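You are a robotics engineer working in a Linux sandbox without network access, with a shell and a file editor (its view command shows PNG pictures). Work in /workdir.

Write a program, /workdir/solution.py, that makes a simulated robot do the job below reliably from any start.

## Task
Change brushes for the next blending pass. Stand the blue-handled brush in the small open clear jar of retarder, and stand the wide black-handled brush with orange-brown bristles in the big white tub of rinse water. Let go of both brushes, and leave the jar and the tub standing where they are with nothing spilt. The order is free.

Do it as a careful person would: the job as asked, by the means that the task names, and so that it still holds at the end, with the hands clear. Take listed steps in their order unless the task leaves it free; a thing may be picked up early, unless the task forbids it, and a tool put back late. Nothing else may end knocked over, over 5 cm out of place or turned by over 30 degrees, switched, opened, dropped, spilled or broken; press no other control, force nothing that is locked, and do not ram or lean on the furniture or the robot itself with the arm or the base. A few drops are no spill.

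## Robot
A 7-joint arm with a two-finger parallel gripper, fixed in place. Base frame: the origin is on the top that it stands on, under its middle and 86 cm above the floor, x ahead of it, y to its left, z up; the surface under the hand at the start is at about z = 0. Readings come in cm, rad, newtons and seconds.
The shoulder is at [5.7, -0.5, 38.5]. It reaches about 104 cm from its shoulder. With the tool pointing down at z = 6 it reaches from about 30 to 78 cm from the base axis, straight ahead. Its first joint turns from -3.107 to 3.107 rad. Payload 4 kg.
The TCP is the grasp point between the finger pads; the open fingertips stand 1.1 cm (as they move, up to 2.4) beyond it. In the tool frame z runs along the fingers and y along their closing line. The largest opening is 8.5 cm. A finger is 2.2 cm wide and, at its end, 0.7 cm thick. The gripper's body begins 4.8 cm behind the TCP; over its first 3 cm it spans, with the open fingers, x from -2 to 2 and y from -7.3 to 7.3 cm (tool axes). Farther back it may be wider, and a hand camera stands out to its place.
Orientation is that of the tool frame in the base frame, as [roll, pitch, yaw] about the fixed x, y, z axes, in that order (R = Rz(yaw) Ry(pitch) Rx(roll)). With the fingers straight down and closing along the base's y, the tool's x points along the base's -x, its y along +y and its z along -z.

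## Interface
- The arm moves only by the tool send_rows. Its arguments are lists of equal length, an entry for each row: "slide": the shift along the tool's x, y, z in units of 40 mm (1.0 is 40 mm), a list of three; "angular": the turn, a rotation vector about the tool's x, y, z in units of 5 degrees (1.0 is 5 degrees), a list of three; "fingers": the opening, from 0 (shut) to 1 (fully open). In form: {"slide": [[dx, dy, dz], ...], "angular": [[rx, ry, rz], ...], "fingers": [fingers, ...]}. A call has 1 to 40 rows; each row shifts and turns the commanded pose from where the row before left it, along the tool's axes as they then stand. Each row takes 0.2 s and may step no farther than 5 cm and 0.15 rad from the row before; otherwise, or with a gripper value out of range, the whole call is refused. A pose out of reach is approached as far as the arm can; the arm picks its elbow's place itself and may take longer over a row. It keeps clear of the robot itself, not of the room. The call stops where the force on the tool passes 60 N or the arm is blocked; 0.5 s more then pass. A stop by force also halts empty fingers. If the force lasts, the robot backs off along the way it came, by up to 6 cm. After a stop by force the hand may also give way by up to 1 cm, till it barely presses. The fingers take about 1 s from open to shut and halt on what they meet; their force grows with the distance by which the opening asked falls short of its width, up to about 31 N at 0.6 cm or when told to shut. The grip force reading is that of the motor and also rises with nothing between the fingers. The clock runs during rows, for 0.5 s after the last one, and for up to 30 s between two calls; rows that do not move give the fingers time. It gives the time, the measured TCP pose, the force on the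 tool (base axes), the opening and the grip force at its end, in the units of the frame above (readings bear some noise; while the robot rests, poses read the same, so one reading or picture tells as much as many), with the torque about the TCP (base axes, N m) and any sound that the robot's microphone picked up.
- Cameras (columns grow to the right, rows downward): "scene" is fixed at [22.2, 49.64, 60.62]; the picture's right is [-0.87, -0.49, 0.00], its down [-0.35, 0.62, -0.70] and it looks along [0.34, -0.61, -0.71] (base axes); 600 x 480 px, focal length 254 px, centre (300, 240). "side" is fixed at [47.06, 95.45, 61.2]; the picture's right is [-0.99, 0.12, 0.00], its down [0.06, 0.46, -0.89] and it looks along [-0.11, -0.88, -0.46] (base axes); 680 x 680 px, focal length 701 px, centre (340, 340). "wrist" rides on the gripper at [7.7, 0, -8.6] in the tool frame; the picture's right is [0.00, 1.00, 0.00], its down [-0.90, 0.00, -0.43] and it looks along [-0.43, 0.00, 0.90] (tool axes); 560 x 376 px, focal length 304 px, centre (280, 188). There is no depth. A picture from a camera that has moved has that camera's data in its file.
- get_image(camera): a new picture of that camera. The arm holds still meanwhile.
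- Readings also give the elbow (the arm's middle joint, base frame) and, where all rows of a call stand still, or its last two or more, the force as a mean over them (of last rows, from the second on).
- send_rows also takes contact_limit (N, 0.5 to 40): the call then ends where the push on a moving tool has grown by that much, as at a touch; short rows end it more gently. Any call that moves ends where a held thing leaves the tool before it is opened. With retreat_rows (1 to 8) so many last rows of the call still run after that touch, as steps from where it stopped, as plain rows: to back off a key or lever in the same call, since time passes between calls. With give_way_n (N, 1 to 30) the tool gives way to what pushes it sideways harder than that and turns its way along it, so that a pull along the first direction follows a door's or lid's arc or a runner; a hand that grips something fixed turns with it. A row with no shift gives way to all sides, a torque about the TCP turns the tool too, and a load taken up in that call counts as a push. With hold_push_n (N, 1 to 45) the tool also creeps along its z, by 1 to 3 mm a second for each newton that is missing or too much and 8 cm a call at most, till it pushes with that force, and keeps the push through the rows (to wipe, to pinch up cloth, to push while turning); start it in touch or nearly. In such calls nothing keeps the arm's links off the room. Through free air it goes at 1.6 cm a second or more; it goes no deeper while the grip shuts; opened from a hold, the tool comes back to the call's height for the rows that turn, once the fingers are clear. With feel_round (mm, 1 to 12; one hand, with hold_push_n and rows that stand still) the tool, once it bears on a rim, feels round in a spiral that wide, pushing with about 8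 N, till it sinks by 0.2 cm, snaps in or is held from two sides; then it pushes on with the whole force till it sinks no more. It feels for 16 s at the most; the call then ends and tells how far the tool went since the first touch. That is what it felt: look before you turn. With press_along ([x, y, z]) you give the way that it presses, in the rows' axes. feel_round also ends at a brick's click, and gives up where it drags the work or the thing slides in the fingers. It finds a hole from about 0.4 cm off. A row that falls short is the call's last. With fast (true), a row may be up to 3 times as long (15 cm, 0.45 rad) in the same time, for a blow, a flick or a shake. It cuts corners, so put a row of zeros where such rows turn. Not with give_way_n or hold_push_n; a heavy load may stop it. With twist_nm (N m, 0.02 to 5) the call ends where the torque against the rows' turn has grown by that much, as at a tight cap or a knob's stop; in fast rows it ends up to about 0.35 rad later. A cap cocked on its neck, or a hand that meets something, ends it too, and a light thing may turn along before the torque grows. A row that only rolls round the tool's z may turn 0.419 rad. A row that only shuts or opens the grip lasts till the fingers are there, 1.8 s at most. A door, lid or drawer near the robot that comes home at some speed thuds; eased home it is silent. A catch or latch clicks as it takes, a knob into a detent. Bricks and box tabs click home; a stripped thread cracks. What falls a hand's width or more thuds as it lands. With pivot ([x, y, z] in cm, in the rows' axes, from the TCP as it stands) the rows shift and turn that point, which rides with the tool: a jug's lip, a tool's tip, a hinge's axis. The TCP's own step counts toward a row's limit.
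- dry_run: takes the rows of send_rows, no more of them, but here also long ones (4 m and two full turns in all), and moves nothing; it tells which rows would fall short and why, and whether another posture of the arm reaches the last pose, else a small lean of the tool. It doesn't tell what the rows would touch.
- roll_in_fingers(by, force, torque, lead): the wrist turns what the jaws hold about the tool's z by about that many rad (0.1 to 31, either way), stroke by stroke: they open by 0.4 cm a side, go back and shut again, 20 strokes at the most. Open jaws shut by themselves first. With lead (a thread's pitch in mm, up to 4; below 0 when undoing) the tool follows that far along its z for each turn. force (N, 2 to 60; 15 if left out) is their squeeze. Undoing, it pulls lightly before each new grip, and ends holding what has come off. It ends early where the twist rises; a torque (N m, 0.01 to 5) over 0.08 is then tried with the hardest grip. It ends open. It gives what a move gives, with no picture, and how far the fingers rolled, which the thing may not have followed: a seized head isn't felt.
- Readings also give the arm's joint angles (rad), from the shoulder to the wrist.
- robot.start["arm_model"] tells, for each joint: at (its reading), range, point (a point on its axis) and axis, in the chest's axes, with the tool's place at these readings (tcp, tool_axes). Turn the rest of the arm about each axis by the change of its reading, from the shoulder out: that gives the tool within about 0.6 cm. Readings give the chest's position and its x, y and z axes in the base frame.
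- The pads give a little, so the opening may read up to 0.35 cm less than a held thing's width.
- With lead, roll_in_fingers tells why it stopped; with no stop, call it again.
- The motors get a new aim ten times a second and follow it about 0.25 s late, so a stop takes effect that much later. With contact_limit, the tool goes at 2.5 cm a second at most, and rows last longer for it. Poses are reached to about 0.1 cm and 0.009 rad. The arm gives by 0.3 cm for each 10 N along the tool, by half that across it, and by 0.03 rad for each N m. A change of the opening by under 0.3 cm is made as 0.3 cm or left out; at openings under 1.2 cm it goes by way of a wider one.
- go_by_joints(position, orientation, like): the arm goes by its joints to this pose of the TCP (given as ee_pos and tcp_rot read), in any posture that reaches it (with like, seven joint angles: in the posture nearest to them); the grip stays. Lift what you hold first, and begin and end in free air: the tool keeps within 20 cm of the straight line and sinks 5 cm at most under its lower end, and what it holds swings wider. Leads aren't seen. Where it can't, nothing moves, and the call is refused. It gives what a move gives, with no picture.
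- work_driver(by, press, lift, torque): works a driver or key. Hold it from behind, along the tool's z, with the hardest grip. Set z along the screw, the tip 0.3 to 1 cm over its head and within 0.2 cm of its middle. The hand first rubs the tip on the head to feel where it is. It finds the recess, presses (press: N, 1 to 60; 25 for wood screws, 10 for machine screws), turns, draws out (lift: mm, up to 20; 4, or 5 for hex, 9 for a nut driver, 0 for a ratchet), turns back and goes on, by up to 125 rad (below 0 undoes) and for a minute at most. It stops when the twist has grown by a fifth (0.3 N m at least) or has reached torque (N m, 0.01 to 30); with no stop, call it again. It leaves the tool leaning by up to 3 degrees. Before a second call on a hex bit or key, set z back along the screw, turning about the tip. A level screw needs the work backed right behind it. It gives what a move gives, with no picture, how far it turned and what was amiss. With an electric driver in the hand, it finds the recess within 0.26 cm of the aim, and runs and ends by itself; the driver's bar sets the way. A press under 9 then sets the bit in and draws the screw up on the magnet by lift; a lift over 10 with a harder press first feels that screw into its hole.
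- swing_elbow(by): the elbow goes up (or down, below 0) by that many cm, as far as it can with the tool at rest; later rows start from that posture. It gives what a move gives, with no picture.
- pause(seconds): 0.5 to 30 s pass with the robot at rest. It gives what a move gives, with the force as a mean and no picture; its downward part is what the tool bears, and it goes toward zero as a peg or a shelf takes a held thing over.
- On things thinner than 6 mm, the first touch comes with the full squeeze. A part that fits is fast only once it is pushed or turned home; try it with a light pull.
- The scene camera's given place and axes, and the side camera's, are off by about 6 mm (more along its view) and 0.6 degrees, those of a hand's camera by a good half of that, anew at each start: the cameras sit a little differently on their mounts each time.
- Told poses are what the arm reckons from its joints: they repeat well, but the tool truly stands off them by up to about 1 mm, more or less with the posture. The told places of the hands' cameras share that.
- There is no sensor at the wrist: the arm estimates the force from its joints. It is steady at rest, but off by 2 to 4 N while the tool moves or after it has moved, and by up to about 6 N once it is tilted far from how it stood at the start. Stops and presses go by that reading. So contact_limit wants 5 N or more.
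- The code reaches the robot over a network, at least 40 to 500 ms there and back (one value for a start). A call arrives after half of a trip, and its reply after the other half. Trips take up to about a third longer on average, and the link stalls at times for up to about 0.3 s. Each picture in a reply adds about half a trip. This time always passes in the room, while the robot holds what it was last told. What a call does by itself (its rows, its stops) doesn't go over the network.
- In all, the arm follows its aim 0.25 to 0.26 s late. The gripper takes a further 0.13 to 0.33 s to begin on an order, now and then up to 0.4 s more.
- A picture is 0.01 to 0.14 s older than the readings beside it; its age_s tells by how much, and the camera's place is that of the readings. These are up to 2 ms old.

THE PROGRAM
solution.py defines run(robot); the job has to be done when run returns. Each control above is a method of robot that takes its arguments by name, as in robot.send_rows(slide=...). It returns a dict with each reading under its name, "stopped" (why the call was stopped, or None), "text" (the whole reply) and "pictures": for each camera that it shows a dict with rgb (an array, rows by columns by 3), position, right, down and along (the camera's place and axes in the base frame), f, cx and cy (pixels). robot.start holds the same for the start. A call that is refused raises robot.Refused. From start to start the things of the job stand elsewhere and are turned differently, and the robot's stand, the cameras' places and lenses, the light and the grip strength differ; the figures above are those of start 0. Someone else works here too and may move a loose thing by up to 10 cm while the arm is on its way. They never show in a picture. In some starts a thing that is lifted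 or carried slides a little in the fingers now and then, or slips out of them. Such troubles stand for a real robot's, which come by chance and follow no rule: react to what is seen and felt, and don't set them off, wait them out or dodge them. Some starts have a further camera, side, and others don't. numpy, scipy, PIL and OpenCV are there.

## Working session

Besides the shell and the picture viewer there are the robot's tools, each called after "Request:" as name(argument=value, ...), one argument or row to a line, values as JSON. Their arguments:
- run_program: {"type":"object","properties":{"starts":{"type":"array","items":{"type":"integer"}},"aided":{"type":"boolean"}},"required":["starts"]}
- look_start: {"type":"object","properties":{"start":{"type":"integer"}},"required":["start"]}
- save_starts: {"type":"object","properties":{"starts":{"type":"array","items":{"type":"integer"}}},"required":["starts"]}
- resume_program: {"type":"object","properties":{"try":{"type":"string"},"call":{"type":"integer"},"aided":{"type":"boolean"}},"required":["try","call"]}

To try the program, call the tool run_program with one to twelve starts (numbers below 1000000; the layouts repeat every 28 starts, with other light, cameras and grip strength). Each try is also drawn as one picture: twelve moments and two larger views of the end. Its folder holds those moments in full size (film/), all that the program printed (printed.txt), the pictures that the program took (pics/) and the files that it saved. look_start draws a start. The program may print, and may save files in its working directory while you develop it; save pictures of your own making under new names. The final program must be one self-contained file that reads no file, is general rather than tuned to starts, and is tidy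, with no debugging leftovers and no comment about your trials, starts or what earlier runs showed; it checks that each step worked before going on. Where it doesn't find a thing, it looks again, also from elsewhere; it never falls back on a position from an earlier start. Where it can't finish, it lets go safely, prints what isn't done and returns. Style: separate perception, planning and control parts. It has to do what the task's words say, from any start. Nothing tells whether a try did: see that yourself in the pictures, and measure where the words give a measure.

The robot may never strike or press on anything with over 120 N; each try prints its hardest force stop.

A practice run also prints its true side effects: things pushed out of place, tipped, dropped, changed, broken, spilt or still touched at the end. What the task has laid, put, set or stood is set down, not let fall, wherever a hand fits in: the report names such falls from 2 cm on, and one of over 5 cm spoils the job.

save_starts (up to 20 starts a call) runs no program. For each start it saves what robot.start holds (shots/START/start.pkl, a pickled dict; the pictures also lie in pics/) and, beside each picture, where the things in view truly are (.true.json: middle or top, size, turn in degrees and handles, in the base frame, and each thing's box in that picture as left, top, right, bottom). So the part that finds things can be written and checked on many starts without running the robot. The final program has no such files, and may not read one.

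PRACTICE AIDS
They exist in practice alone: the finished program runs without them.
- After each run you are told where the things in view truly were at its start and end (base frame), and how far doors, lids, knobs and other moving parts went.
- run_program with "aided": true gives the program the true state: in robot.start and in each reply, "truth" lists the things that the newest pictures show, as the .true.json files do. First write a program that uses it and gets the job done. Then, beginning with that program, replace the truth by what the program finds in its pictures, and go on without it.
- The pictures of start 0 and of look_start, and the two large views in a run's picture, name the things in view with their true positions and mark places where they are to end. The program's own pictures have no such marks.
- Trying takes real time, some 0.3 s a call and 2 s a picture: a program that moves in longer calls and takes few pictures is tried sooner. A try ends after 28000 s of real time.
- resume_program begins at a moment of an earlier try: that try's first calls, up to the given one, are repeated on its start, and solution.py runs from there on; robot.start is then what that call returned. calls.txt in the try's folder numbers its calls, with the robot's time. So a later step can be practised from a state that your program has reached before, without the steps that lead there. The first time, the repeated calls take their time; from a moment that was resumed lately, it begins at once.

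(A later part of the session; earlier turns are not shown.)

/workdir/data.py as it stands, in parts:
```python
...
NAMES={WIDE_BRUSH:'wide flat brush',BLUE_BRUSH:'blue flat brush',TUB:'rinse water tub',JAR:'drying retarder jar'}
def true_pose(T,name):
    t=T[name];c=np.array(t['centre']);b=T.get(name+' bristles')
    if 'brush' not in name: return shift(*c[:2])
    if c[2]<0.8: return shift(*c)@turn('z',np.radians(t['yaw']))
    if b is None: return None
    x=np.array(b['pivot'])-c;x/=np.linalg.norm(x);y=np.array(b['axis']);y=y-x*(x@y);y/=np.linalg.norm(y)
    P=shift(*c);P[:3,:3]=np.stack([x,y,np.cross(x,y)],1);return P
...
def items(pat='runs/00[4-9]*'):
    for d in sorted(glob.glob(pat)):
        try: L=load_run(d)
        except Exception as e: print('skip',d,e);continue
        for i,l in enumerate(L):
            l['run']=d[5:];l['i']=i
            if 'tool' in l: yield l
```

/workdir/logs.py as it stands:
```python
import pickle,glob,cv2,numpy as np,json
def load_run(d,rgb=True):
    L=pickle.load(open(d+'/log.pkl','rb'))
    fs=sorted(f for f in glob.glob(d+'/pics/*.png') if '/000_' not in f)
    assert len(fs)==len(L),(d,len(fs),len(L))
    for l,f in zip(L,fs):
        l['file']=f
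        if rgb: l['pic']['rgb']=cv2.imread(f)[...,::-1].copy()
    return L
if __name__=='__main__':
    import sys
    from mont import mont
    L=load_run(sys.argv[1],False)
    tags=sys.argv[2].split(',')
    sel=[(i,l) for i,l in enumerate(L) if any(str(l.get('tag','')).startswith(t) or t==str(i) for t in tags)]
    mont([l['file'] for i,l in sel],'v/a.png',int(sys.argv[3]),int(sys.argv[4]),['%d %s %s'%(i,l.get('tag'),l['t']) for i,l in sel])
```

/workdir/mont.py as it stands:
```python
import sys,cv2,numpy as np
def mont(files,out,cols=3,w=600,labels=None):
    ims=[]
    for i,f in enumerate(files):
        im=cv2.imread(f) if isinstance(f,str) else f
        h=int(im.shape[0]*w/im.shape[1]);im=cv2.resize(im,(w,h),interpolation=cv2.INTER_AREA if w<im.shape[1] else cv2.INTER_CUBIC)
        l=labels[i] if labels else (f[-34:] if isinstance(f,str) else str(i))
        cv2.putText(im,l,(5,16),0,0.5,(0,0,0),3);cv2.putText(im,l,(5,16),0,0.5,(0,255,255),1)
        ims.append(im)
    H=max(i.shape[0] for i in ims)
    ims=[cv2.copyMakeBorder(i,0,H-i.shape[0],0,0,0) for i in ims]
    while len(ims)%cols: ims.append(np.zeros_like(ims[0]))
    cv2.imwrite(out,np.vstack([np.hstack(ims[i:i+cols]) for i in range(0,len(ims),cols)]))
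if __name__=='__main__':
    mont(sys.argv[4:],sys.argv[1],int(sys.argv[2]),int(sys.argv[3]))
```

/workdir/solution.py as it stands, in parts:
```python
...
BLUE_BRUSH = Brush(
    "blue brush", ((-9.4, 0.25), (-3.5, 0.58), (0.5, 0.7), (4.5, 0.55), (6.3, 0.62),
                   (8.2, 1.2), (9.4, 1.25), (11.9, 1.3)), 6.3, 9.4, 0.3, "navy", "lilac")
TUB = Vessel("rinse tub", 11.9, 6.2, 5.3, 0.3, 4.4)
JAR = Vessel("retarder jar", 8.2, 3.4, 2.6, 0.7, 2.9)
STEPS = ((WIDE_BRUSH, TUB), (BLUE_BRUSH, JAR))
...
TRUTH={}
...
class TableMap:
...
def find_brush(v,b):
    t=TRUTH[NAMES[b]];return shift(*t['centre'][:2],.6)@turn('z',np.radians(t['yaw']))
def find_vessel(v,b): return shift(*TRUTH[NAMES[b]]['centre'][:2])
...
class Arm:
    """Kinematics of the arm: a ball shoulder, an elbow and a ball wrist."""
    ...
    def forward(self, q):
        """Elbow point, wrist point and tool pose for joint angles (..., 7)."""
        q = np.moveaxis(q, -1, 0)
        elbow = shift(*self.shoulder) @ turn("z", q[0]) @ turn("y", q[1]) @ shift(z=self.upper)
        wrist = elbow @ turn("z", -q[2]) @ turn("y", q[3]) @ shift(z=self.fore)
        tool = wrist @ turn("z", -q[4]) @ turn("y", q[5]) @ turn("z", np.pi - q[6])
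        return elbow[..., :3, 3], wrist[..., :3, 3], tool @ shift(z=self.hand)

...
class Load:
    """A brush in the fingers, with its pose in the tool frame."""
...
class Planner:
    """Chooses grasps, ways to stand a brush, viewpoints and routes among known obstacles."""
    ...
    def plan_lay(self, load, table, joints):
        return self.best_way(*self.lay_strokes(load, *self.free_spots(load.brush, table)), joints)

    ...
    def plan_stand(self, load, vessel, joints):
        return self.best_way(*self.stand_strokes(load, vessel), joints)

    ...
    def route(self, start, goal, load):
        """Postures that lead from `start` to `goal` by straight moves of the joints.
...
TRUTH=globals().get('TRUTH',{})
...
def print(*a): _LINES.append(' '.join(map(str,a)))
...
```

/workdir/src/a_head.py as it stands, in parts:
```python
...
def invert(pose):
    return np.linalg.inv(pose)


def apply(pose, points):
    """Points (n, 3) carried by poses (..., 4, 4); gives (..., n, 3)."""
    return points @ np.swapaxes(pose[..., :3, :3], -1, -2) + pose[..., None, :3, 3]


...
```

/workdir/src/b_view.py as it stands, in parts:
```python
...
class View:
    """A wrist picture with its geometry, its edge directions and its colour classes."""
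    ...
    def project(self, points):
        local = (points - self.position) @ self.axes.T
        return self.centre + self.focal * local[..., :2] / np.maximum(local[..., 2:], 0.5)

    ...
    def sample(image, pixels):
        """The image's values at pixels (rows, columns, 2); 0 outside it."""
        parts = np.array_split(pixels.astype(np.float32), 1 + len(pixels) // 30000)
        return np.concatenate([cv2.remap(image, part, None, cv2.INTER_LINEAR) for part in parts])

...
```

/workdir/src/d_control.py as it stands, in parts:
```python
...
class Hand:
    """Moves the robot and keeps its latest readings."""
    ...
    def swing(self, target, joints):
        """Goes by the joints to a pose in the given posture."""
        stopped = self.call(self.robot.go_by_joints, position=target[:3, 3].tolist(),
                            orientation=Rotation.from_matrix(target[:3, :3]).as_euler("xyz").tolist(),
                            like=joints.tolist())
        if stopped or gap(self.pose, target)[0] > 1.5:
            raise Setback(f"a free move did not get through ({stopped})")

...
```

```bash
cd /workdir && tail -n 14 runs/006_start3/moves.txt | cut -c1-260; tail -n 16 runs/006_start3/calls.txt | cut -c1-300; grep -c refused runs/00[56]*/notes.txt | grep -v ':0'
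```

```text
(221.3, 'send_rows', [31.42, 34.06, 7.14], [1.143, 0.89, 0.377, 1.813, -0.539, 0.681, 0.15], [], 4.01, [0.7, 0.3, 1.6], None, [])
(222.6, 'send_rows', [31.42, 34.06, 7.18], [1.143, 0.888, 0.377, 1.815, -0.539, 0.679, 0.15], [], 4.01, [0.5, 0.4, 1.4], None, [])
(224.3, 'send_rows', [31.47, 34.03, 16.38], [1.196, 0.705, 0.457, 1.791, -0.424, 0.876, 0.058], [], 4.01, [-0.5, 0.7, -1.0], None, [])
(227.2, 'go_by_joints', [43.61, 47.23, 29.88], [1.183, 0.473, 0.347, 1.887, -0.55, 0.166, 0.038], [1.19, 0.49, 0.36, 1.88, -0.56, 0.17, 0.03], 4.01, [-0.3, -0.5, -1.8], None, [])
(230.0, 'go_by_joints', [28.1, 34.87, 17.31], [1.356, 0.576, 0.019, 2.41, -1.086, -0.511, 0.234], [1.35, 0.58, 0.0, 2.41, -1.09, -0.53, 0.23], 4.01, [1.2, -0.1, -0.6], None, [])
(231.3, 'send_rows', [28.12, 34.9, 17.31], [1.356, 0.576, 0.021, 2.409, -1.087, -0.51, 0.236], [], 4.01, [1.1, -0.2, -0.6], None, [])
(232.9, 'go_by_joints', [27.75, 37.16, 17.13], [1.543, 0.71, 0.017, 2.354, -1.264, -0.747, 0.096], [1.54, 0.71, -0.0, 2.35, -1.28, -0.76, 0.11], 4.01, [-0.3, -2.2, -0.7], None, [])
(235.0, 'send_rows', [31.81, 38.45, 6.26], [1.414, 1.054, 0.01, 2.239, -0.955, -0.857, -0.18], [], 4.01, [-0.6, -0.7, 0.7], None, [])
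(237.2, 'send_rows', [33.76, 39.1, 3.24], [1.368, 1.136, 0.023, 2.176, -0.89, -0.866, -0.202], [], 4.01, [0.4, -1.7, -0.2], None, [])
(239.2, 'send_rows', [33.74, 39.21, 2.38], [1.363, 1.161, 0.014, 2.162, -0.885, -0.878, -0.208], [], 4.01, [-0.5, -2.2, 0.9], "stopped in row 6: the force on the tool changed by as much as was asked; the commanded pose now lies on the row's line, as far along 
(239.9, 'send_rows', [33.74, 39.24, 2.71], [1.363, 1.152, 0.016, 2.166, -0.888, -0.873, -0.202], [], 4.01, [-1.0, -1.4, -1.5], None, [])
(241.9, 'send_rows', [33.73, 39.23, 2.69], [1.365, 1.157, 0.014, 2.168, -0.885, -0.887, -0.215], [], 1.5, [-0.2, -0.9, -1.0], None, [])
(243.3, 'send_rows', [33.69, 39.23, 5.65], [1.375, 1.072, 0.024, 2.203, -0.916, -0.848, -0.169], [], 1.5, [0.7, -1.0, -1.5], None, [])
(245.1, 'send_rows', [33.74, 39.19, 17.22], [1.442, 0.719, 0.12, 2.262, -1.154, -0.637, 0.169], [], 1.5, [-0.5, -1.0, -2.0], None, [])
132 224.3 s send_rows
133 227.2 s go_by_joints
134 230.0 s go_by_joints
135 230.1 s get_image
136 231.3 s send_rows
137 232.9 s go_by_joints
138 233.0 s get_image
139 235.0 s send_rows
140 235.1 s get_image
141 237.2 s send_rows
142 239.2 s send_rows
143 239.9 s send_rows
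144 241.9 s send_rows
145 243.3 s send_rows
146 245.1 s send_rows
147 245.2 s get_image
runs/006_start3/notes.txt:6
```

```bash
cd /workdir && cat > t1.py <<'E'
import pickle,numpy as np
exec(open('solution.py').read().split('import pickle as _pk')[0])
L=pickle.load(open('runs/006_start3/log.pkl','rb'));l=L[-1];TRUTH.update(l['all'])
st=pickle.load(open('shots/3/start.pkl','rb'));arm=Arm(st)
places={b:find_brush(None,b) for b,v in STEPS};places.update({v:find_vessel(None,v) for b,v in STEPS})
P=Planner(arm,places,{TUB});q=np.array([1.442, 0.719, 0.12, 2.262, -1.154, -0.637, 0.169])
load=Load(BLUE_BRUSH,l['load'][1]);np.set_printoptions(precision=2,suppress=True)
w=P.plan_stand(load,JAR,q);print('stand',w is not None)
if not w: w=P.plan_lay(load,TableMap(0),q)
print(w[1]);r=P.route(q,w[1],load)
for x in r: print(x,arm.forward(x)[2][:3,3],arm.forward(x)[0],arm.forward(x)[1])
for x in np.linspace(q,r[0],9): print(x,arm.forward(x)[2][:3,3],arm.forward(x)[1])
print(arm.low,arm.high)
E
python3 t1.py
```

```text
stand True
[ 1.03  0.72 -0.53  1.56 -1.94 -0.97 -1.8 ]
[ 1.03  0.72 -0.53  1.56 -1.94 -0.97 -1.8 ] [35.02 56.15 28.16] [20.19 23.73 70.22] [17.32 49.68 52.7 ]
[ 1.44  0.72  0.12  2.26 -1.15 -0.64  0.17] [33.73 39.09 17.3 ] [13.07 31.99 39.23]
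[ 1.39  0.72  0.04  2.17 -1.25 -0.68 -0.08] [34.42 42.34 18.35] [13.36 34.71 39.7 ]
[ 1.34  0.72 -0.04  2.09 -1.35 -0.72 -0.32] [35.   45.2  19.54] [13.64 37.35 40.52]
[ 1.29  0.72 -0.12  2.   -1.45 -0.76 -0.57] [35.44 47.69 20.81] [13.96 39.9  41.69]
[ 1.24  0.72 -0.2   1.91 -1.54 -0.81 -0.81] [35.74 49.84 22.15] [14.35 42.31 43.22]
[ 1.19  0.72 -0.28  1.82 -1.64 -0.85 -1.06] [35.86 51.7  23.53] [14.85 44.53 45.1 ]
[ 1.13  0.72 -0.36  1.73 -1.74 -0.89 -1.31] [35.8  53.34 24.97] [15.5  46.53 47.33]
[ 1.08  0.72 -0.44  1.65 -1.84 -0.93 -1.55] [35.52 54.8  26.5 ] [16.31 48.26 49.87]
[ 1.03  0.72 -0.53  1.56 -1.94 -0.97 -1.8 ] [35.02 56.15 28.16] [17.32 49.68 52.7 ]
[-3.05 -2.2  -3.05  0.03 -3.05 -2.04 -3.05] [3.05 2.2  3.05 2.53 3.05 2.04 3.05]
```

```bash
cd /workdir && python3 - <<'E'
import pickle,numpy as np
for s in range(28):
    st=pickle.load(open(f'shots/{s}/start.pkl','rb'));p=st['pictures']
    print(s,np.round(p['scene']['position'],1),np.round(p['scene']['along'],2),np.round(p['side']['position'],1) if 'side' in p else None)
E
python3 mont.py v/a.png 2 900 shots/3/pics/000_side.png shots/0/pics/000_side.png 2>&1 | tail -1; ls shots/3/pics runs/006_start3/film
```

```text
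0 [22.2 49.6 60.6] [ 0.34 -0.61 -0.71] [47.1 95.4 61.2]
1 [ 5.4 64.7 76.7] [ 0.64 -0.43 -0.63] [110.  133.3  66.2]
2 [ 22.2 -64.6  60.7] [ 0.26  0.74 -0.62] [90.2 98.6 56.4]
3 [ 5.3 64.7 60.7] [ 0.53 -0.57 -0.63] [-4.1 83.9 49.5]
4 [ 5.4 49.8 76.7] [ 0.69 -0.34 -0.64] [103.9 136.7  48.4]
5 [  5.2 -64.5  60.8] [ 0.29  0.9  -0.34] [114.  -59.9  64. ]
6 [ 5.2 49.7 76.6] [ 0.29 -0.55 -0.79] [ 85.4 -74.   38. ]
7 [ 5.3 64.8 76.6] [ 0.57 -0.3  -0.76] [ 35.  111.4  46. ]
8 [ 40.2 -64.6  76.7] [ 0.35  0.72 -0.6 ] [135.9 -34.3  45.4]
9 [ 5.4 64.7 60.7] [ 0.59 -0.48 -0.64] [146.1  27.7  53.5]
10 [  5.2 -64.5  76.8] [ 0.29  0.82 -0.49] [ 87.1 -77.2  45.9]
11 [ 5.4 49.8 60.7] [ 0.7  -0.36 -0.61] [134.1 -33.6  57.4]
12 [22.3 49.7 60.6] [ 0.44 -0.57 -0.69] [12.4 89.9 44.6]
13 [  5.3 -64.6  60.7] [ 0.53  0.68 -0.51] [ 70.8 120.2  53.9]
14 [ 5.4 50.  76.6] [ 0.7  -0.07 -0.71] [124.7 -39.7  58.9]
15 [ 5.3 64.6 60.8] [ 0.48 -0.78 -0.41] [22.5 86.5 50.5]
16 [40.1 64.6 60.6] [ 0.12 -0.67 -0.73] [ 16.9 101.6  43.1]
17 [ 22.1 -64.5  60.8] [ 0.21  0.85 -0.48] [105.  101.6  53. ]
18 [ 22.2 -64.5  60.8] [ 0.24  0.86 -0.45] [ 25.7 -72.2  48.1]
19 [ 40.  -49.9  76.5] [ 0.02  0.22 -0.97] [69.2 55.4 52.5]
20 [ 5.4 49.8 60.7] [ 0.71 -0.33 -0.63] [134.7 -41.2  39.9]
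21 [ 40.  -49.6  76.6] [ 0.08  0.68 -0.73] [ 62.7 106.1  52.8]
22 [22.3 49.8 76.6] [ 0.46 -0.42 -0.78] [-31.8  45.2  41.2]
23 [ 5.4 64.8 60.8] [ 0.77 -0.41 -0.49] [-15.2  77.   55.4]
24 [ 5.5 49.9 60.7] [ 0.78 -0.11 -0.62] [90.2 92.9 36. ]
25 [ 22.1 -64.5  60.8] [ 0.21  0.88 -0.42] [94.2 99.1 65. ]
26 [ 5.5 64.8 60.8] [ 0.84 -0.29 -0.46] [-27.6  49.1  44. ]
27 [39.9 49.6 60.7] [-0.18 -0.72 -0.67] [111.4  55.8  53. ]
runs/006_start3/film:
00_0s.png
01_18s.png
02_33s.png
03_51s.png
04_74s.png
05_95s.png
06_109s.png
07_135s.png
08_161s.png
09_191s.png
10_214s.png
11_246s.png

shots/3/pics:
000_scene.json
000_scene.png
000_scene.true.json
000_side.json
000_side.png
000_side.true.json
000_wrist.json
000_wrist.png
000_wrist.true.json
```

View /workdir/runs/006_start3/film.png

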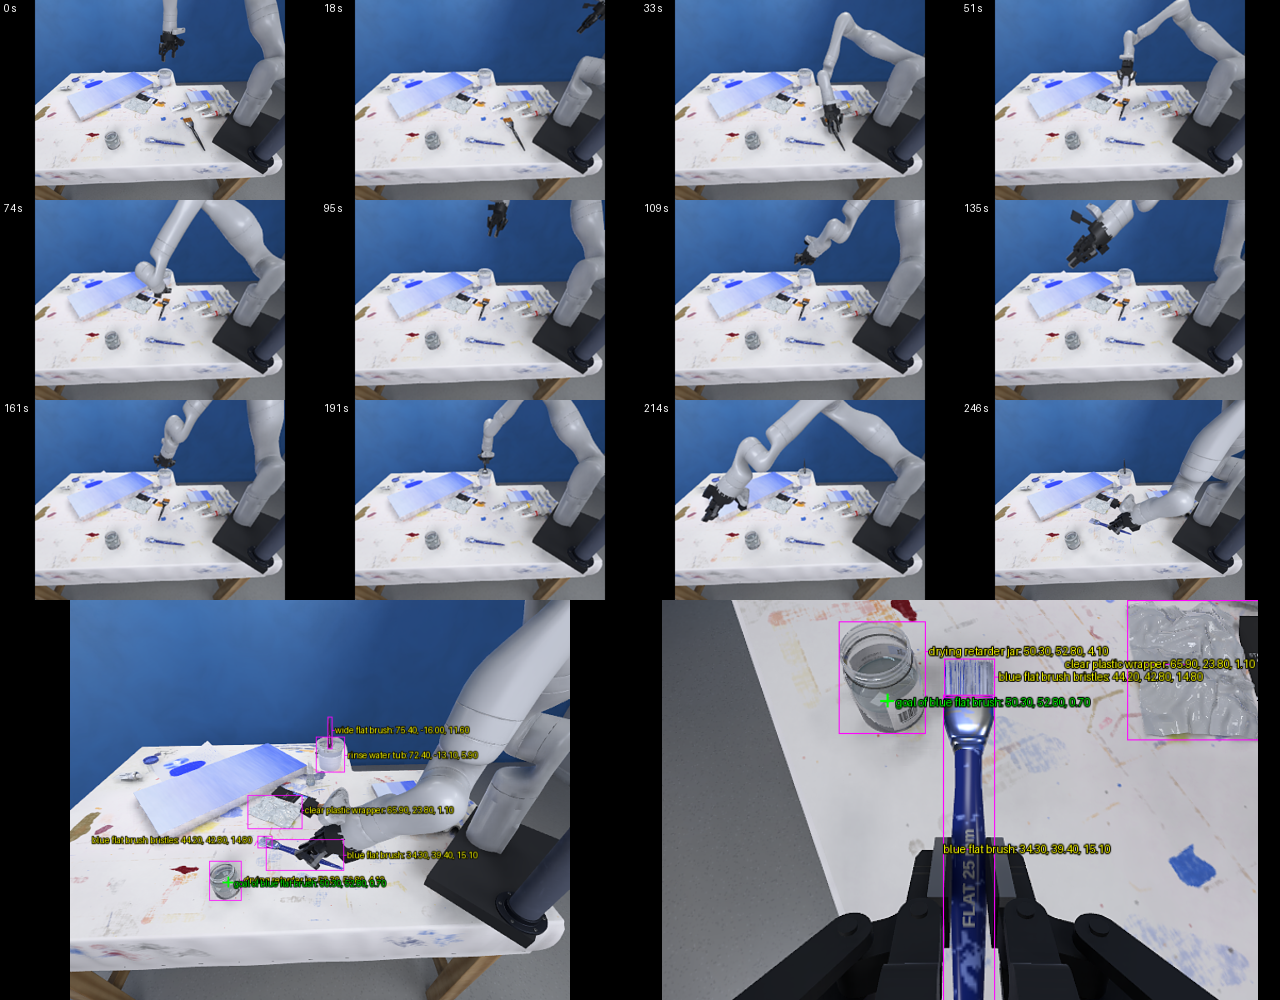

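```bash
cd /workdir && python3 mont.py v/a.png 3 640 shots/{9,11,20,17,27,1}/pics/000_side.png
```

```text
(no output)
```

View /workdir/v/a.png

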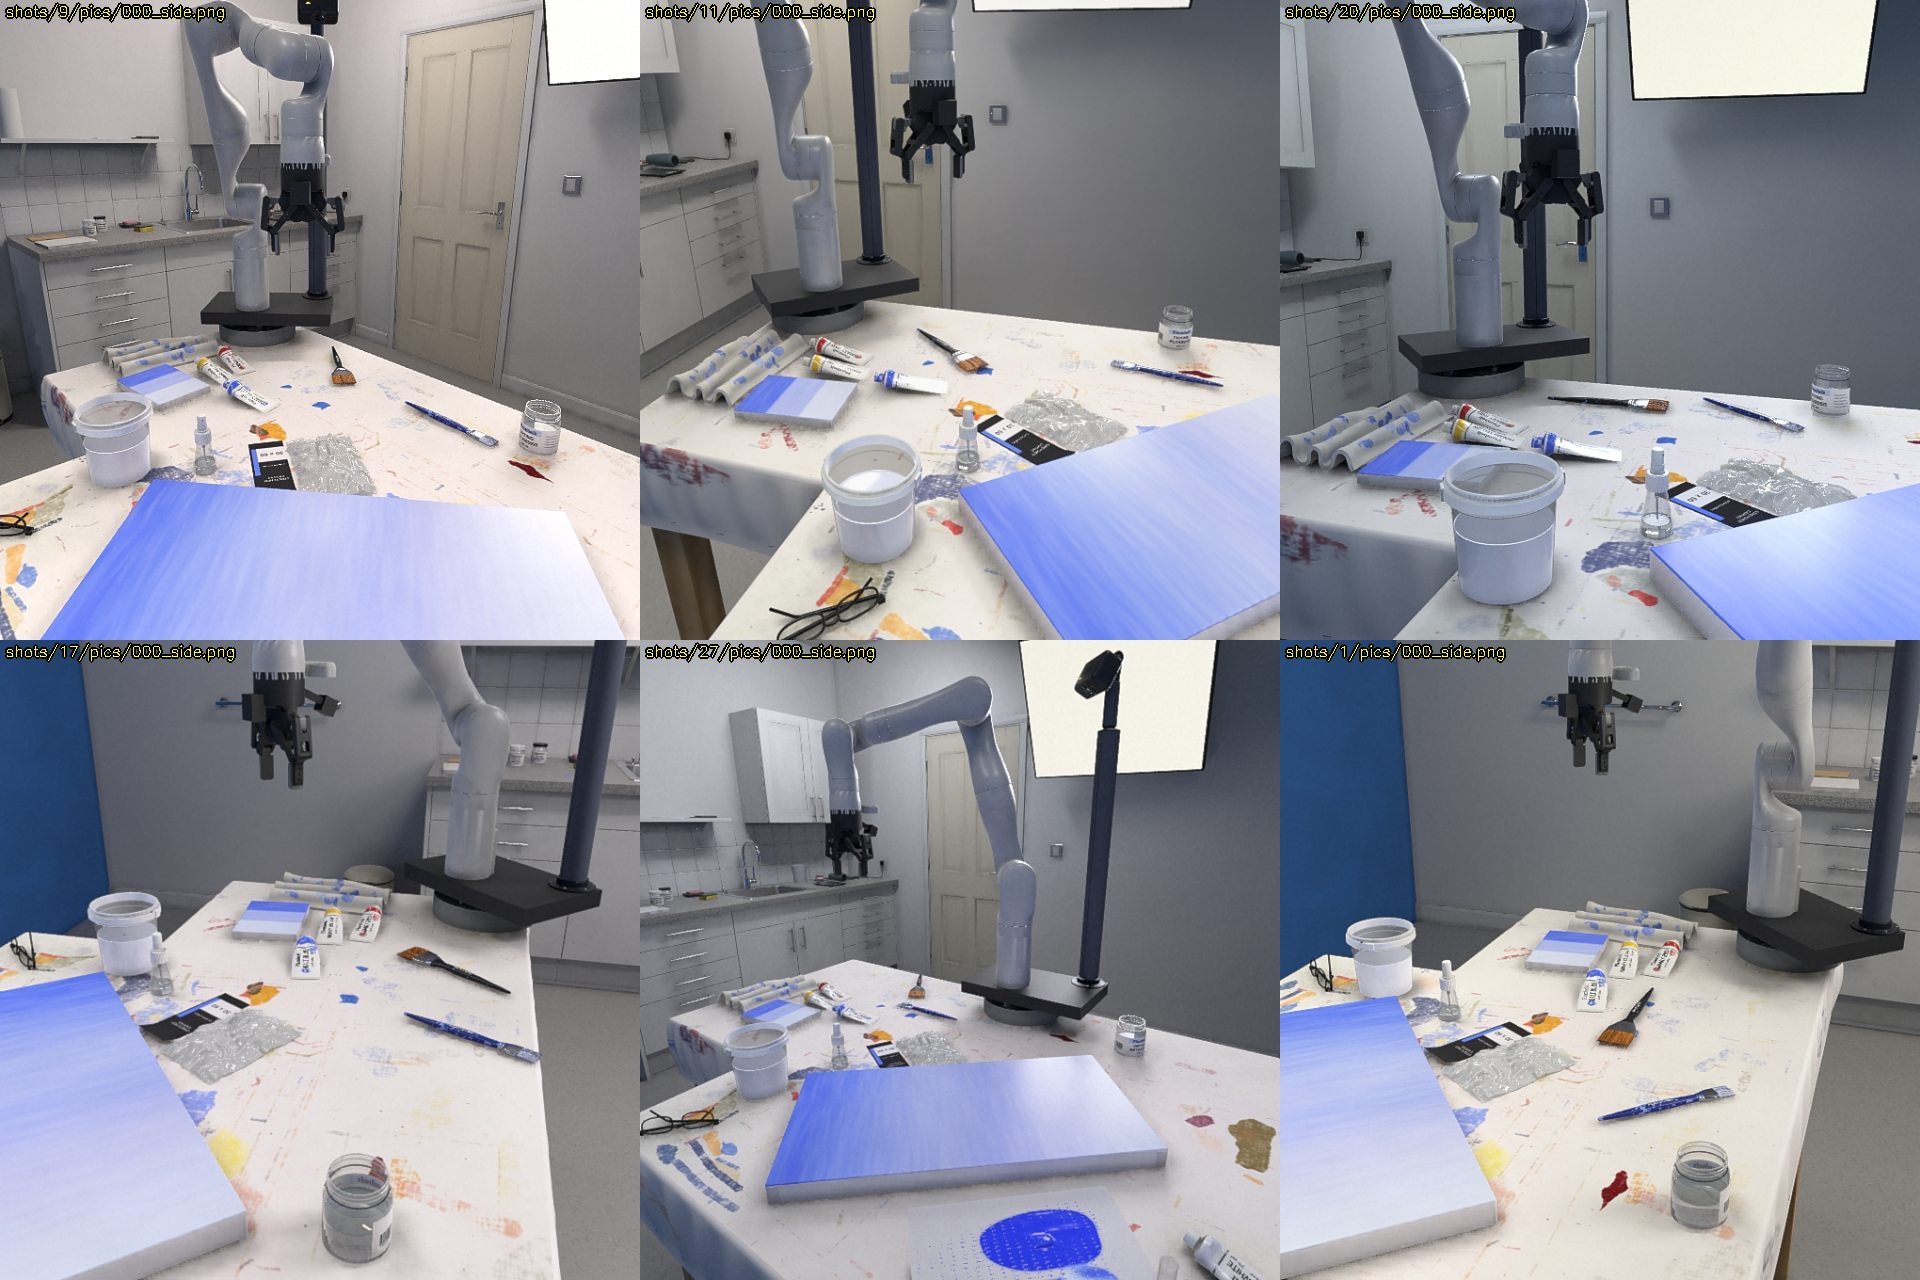

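```bash
cd /workdir && cp solution.py dev_aided.py && cat src/a_head.py src/c_plan.py src/d_control.py > solution.py && cat >> solution.py <<'E'
import pickle
def run(robot):
    h=Hand(robot)
    class A(Arm):
        def __init__(s): s.shoulder=np.array([5.7,-.5,38.5]);s.upper,s.fore,s.hand=UPP;s.low=-np.array([3.05,2.2,3.05,-.03,3.05,2.04,3.05]);s.high=np.array([3.05,2.2,3.05,2.53,3.05,2.04,3.05])
    arm=A();q0=h.joints;goal=np.array([1.03,0.72,-0.53,1.56,-1.94,-0.97,-1.8])
    def tr(name,q):
        try: h.swing(arm.forward(q)[2],q);print(name,'ok',h.joints);return True
        except Setback as e: print(name,e);return False
    tr('direct',goal)
    T=arm.forward(goal)[2];steps=invert(h.pose)@T
    print(robot.dry_run(slide=[(steps[:3,3]/4).tolist()],angular=[(Rotation.from_matrix(steps[:3,:3]).as_rotvec(degrees=True)/5).tolist()],fingers=[0])['text'])
    for s in (.25,.5,.75,.9,1): tr(s,q0+s*(goal-q0))
    tr('back',q0)
    tr('direct',goal)
E
python3 - <<'E'
import pickle
exec(open('/workdir/solution.py').read().split('import pickle')[0])
a=Arm(pickle.load(open('/workdir/shots/3/start.pkl','rb')));print(a.shoulder)
open('/workdir/solution.py','a').write(f'\nUPP=({a.upper},{a.fore},{a.hand})\n')
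E
```

```text
[6.010e+00 2.000e-02 3.848e+01]
```

Request:
resume_program(
  try="006_start3",
  call=146,
)

```text
start 3: the program ran to its end; ended at 256 s after 9 calls; force stops 0; side effects: brush blue is still touched; picture: runs/007_start3/film.png
truly, at the start (base frame, cm): blue flat brush middle [30.1, 33.2, 0.6], turned 33.0 degrees; drying retarder jar middle [50.3, 52.8, 4.1], turned 58.0 degrees; wide flat brush middle [21.3, 18.3, 0.6], turned -33.0 degrees; rinse water tub middle [72.4, -13.1, 5.9], turned -78.0 degrees; mist bottle button middle [68.7, 3.1, 9.7], slid to -0.0 (shut 0.0, open 0.6); mist bottle pump head middle [68.7, 3.1, 4.7], turned 115.0 degrees; mist bottle middle [68.7, 3.1, 3.7], turned 115.0 degrees; cobalt blue paint tube middle [42.5, 5.8, 1.1], turned -117.0 degrees; cobalt blue tube cap middle [39.2, 0.3, 2.0], turned -117.0 degrees; black canvas label middle [67.2, 14.1, 0.1], its own corners [[74.5, 19.5, 0.8], [58.1, 14.8, 0.0], [59.9, 8.7, 0.0], [76.2, 13.3, 0.9]], 100% lying open; clear plastic wrapper middle [65.9, 23.8, 1.1], its own corners [[72.9, 32.0, 0.0], [55.6, 27.2, 0.3], [58.9, 15.5, 0.0], [76.0, 20.1, 0.0]], 87% lying open; wide flat brush bristles middle [30.8, 12.2, 0.6], turned to 0.6 degrees (shut 0.0, open 55.0); striped study canvas middle [38.2, -14.8, 0.9], turned -129.0 degrees; primary yellow paint tube middle [30.3, -4.8, 1.1], turned -123.0 degrees; primary yellow tube cap middle [26.4, -9.9, 2.0], turned -123.0 degrees
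truly, at the end (base frame, cm): blue flat brush middle [36.3, 56.3, 26.9], turned -164.0 degrees; drying retarder jar middle [50.3, 52.8, 4.1], turned 58.0 degrees; wide flat brush middle [75.4, -16.0, 11.6], turned 137.0 degrees; rinse water tub middle [72.4, -13.1, 5.9], turned -78.0 degrees; blue flat brush bristles middle [35.1, 55.9, 16.5], turned to 0.1 degrees (shut 0.0, open 55.0)
truly, parts that move: mist bottle button slides from 0 (shut) to 6 (open) mm: -0 at the start, -0 to -0 on the way, -0 at the end; wide flat brush bristles turns from 0 (shut) to 55 (open) degrees: 0.6 at the start, -19.3 to 0.6 on the way, -0.1 at the end; glasses left arm turns from 0 (shut) to 77 (open) degrees: -0 at the start, -0 to -0 on the way, -0 at the end; glasses right arm turns from 0 (shut) to 87 (open) degrees: 0 at the start, 0 to 0 on the way, 0 at the end; blue flat brush bristles turns from 0 (shut) to 55 (open) degrees: 0.4 at the start, 0.1 to 0.4 on the way, 0.1 at the end
direct a move was refused: it found no way there; nothing moved
every row is in reach
0.25 ok [ 1.346  0.714 -0.031  2.105 -1.333 -0.714 -0.344]
0.5 ok [ 1.244  0.717 -0.194  1.93  -1.527 -0.798 -0.843]
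0.75 ok [ 1.15   0.717 -0.342  1.747 -1.745 -0.871 -1.318]
0.9 ok [ 1.084  0.716 -0.442  1.642 -1.866 -0.916 -1.609]
1 ok [ 1.04   0.721 -0.517  1.567 -1.941 -0.96  -1.806]
back a move was refused: it found no way there; nothing moved
direct ok [ 1.04   0.721 -0.517  1.567 -1.941 -0.96  -1.805]
```

```bash
cd /workdir && rm -rf runs/007_start3/log.pkl; cat > t2.py <<'E'
from data import *
exec(open('src/b_view.py').read(),globals())
np.set_printoptions(precision=2,suppress=True,linewidth=200)
import collections
S=collections.defaultdict(list)
for l in items():
    if l['tag'] not in('survey','vessel','pick1','stand1'): continue
    v=View(l['pic'],l['tool'],l['opening']);T={t['name']:t for t in l['truth'] or []}
    def add(k,P):
        px=v.project(P)[None];s=v.sample(v.seen,px)[0]>.99
        if s.mean()>.9: S[k].append(np.median(v.sample(v.colour,px)[0][s],0))
    for b,ve in STEPS:
        if NAMES[b] in T and T[NAMES[b]]['centre'][2]<.8:
            P=true_pose(T,NAMES[b])
            # best lateral shift
            best=None
            for dy in np.arange(-.8,.81,.1):
                pts=apply(P,np.array([(x,dy,.3) for x in np.linspace(-5,5,21)]));px=v.project(pts)[None]
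                c=v.sample(v.colour,px)[0].mean()
                if best is None or c<best[0]: best=(c,dy)
            dy=best[1]
            add(b.name+' handle',apply(P,np.array([(x,dy,.3) for x in np.linspace(-5,5,21)])))
            add(b.name+' bristle',apply(P,np.array([((b.bristles+b.tip)/2+x,dy+y,0) for x in (-.4,0,.4) for y in (-.6,0,.6)])))
            add(b.name+' ferrule',apply(P,np.array([((b.bristles+b.ferrule)/2+x,dy+y,0) for x in (-.6,0,.6) for y in (-.4,0,.4)])))
        if NAMES[ve] in T and np.linalg.norm(np.array(T[NAMES[ve]]['centre'][:2])-v.position[:2])<35:
            P=true_pose(T,NAMES[ve]);z=6.7 if ve is TUB else 4.3
            add(ve.name,apply(P,np.array([(x,y,z) for x in np.linspace(-1.5,1.5,5) for y in np.linspace(-1.5,1.5,5)])))
    S['white'].append(v.white)
for k,a in S.items():
    a=np.array(a);print(k,len(a))
    f=np.column_stack([a,a[:,2]-a[:,0],a[:,0]-a[:,1],(a[:,2]-a[:,0])/(a.sum(1)+.1)])
    for p in (1,10,50,90,99): print('   ',p,np.percentile(f,p,axis=0))
E
python3 t2.py
```

```text
skip runs/007_start3 [Errno 2] No such file or directory: 'runs/007_start3/log.pkl'
white 490
    1 [151.17 154.84 159.58 -28.13  -9.27  -0.04]
    10 [178.99 182.57 184.02 -15.86  -7.56  -0.02]
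    50 [225.26 221.56 219.22  -6.27   2.08  -0.01]
    90 [254.35 253.58 248.44  14.85   9.44   0.03]
    99 [254.72 254.51 254.43  17.47  15.44   0.03]
rinse tub 110
    1 [ 0.29  0.3   0.35 -0.06 -0.04 -0.02]
    10 [ 0.88  0.91  0.98  0.01 -0.04  0.  ]
    50 [ 0.95  0.97  1.05  0.12 -0.03  0.04]
    90 [ 1.    1.01  1.12  0.17 -0.    0.06]
    99 [1.2  1.22 1.23 0.18 0.02 0.06]
wide brush handle 188
    1 [ 0.13  0.14  0.15 -0.04 -0.02 -0.05]
    10 [ 0.16  0.17  0.18  0.   -0.01  0.  ]
    50 [ 0.22  0.23  0.25  0.02 -0.    0.02]
    90 [0.31 0.32 0.33 0.04 0.   0.05]
    99 [0.39 0.39 0.41 0.04 0.03 0.06]
wide brush bristle 191
    1 [ 0.24  0.25  0.14 -0.57 -0.   -0.37]
    10 [ 0.57  0.36  0.17 -0.52  0.21 -0.36]
    50 [ 0.66  0.42  0.21 -0.45  0.24 -0.33]
    90 [ 0.74  0.48  0.24 -0.38  0.26 -0.29]
    99 [0.81 0.53 0.31 0.   0.3  0.  ]
wide brush ferrule 199
    1 [ 0.24  0.25  0.26 -0.04 -0.05 -0.02]
    10 [ 0.36  0.37  0.4   0.   -0.03  0.  ]
    50 [ 0.47  0.48  0.51  0.05 -0.02  0.03]
    90 [ 0.86  0.87  0.9   0.09 -0.    0.06]
    99 [1.15 1.18 1.16 0.13 0.03 0.07]
blue brush handle 170
    1 [ 0.16  0.2   0.43  0.16 -0.06  0.09]
    10 [ 0.19  0.23  0.48  0.19 -0.05  0.13]
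    50 [ 0.29  0.31  0.55  0.26 -0.03  0.21]
    90 [ 0.4   0.42  0.64  0.33 -0.02  0.3 ]
    99 [0.58 0.57 0.75 0.41 0.   0.36]
blue brush bristle 182
    1 [ 0.59  0.63  0.76  0.02 -0.05  0.01]
    10 [ 0.64  0.68  0.81  0.12 -0.04  0.05]
    50 [ 0.71  0.74  0.87  0.16 -0.03  0.06]
    90 [ 0.79  0.82  0.94  0.19 -0.02  0.08]
    99 [0.88 0.88 0.97 0.21 0.02 0.1 ]
blue brush ferrule 187
    1 [ 0.27  0.29  0.4  -0.01 -0.08 -0.  ]
    10 [ 0.39  0.42  0.53  0.06 -0.06  0.02]
    50 [ 0.51  0.53  0.66  0.16 -0.03  0.09]
    90 [ 0.82  0.86  0.99  0.26 -0.01  0.14]
    99 [1.14 1.18 1.21 0.33 0.01 0.18]
retarder jar 97
    1 [ 0.5   0.53  0.52 -0.05 -0.05 -0.02]
    10 [ 0.52  0.55  0.55  0.01 -0.04  0.  ]
    50 [ 0.59  0.62  0.62  0.03 -0.03  0.02]
    90 [ 0.65  0.68  0.69  0.05 -0.01  0.03]
    99 [0.74 0.72 0.74 0.08 0.02 0.04]
```

```bash
cd /workdir && rm -rf runs/007_start3 && cat > t3.py <<'E'
from data import *
import sys
from mont import mont
exec(open('src/b_view.py').read(),globals())
rng=np.random.default_rng(1);ims=[];lab=[]
L=list(items())
for ve in (JAR,TUB):
  for tags,n in ((('survey',),16),(('vessel',),8),(('stand1',),8),(('stand2',),8)):
    k=0
    for i in rng.permutation(len(L)):
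        l=L[i]
        if l['tag'] not in tags: continue
        T={t['name']:t for t in l['truth'] or []}
        if NAMES[ve] not in T: continue
        if l['tag'].startswith('stand') and (l['load'][0]=='wide brush')!=(ve is TUB): continue
        v=View(l['pic'],l['tool'],l['opening']);c=np.array(T[NAMES[ve]]['centre']);p=v.project(c)
        if not(20<p[0]<540 and 20<p[1]<300): continue
        r=v.focal*(ve.radius+4)/((c-v.position)@v.axes[2])
        M=np.array([[80/r,0,80-p[0]*80/r],[0,80/r,80-p[1]*80/r]])*1.4
        ims.append(cv2.warpAffine(l['pic']['rgb'][...,::-1],M,(224,224),flags=cv2.INTER_CUBIC));lab.append(l['run'][9:]+' '+l['tag']);k+=1
        if k==n: break
mont(ims[:40],'v/a.png',8,224,lab[:40]);mont(ims[40:],'v/b.png',8,224,lab[40:])
E
python3 t3.py
```

```text
(no output)
```

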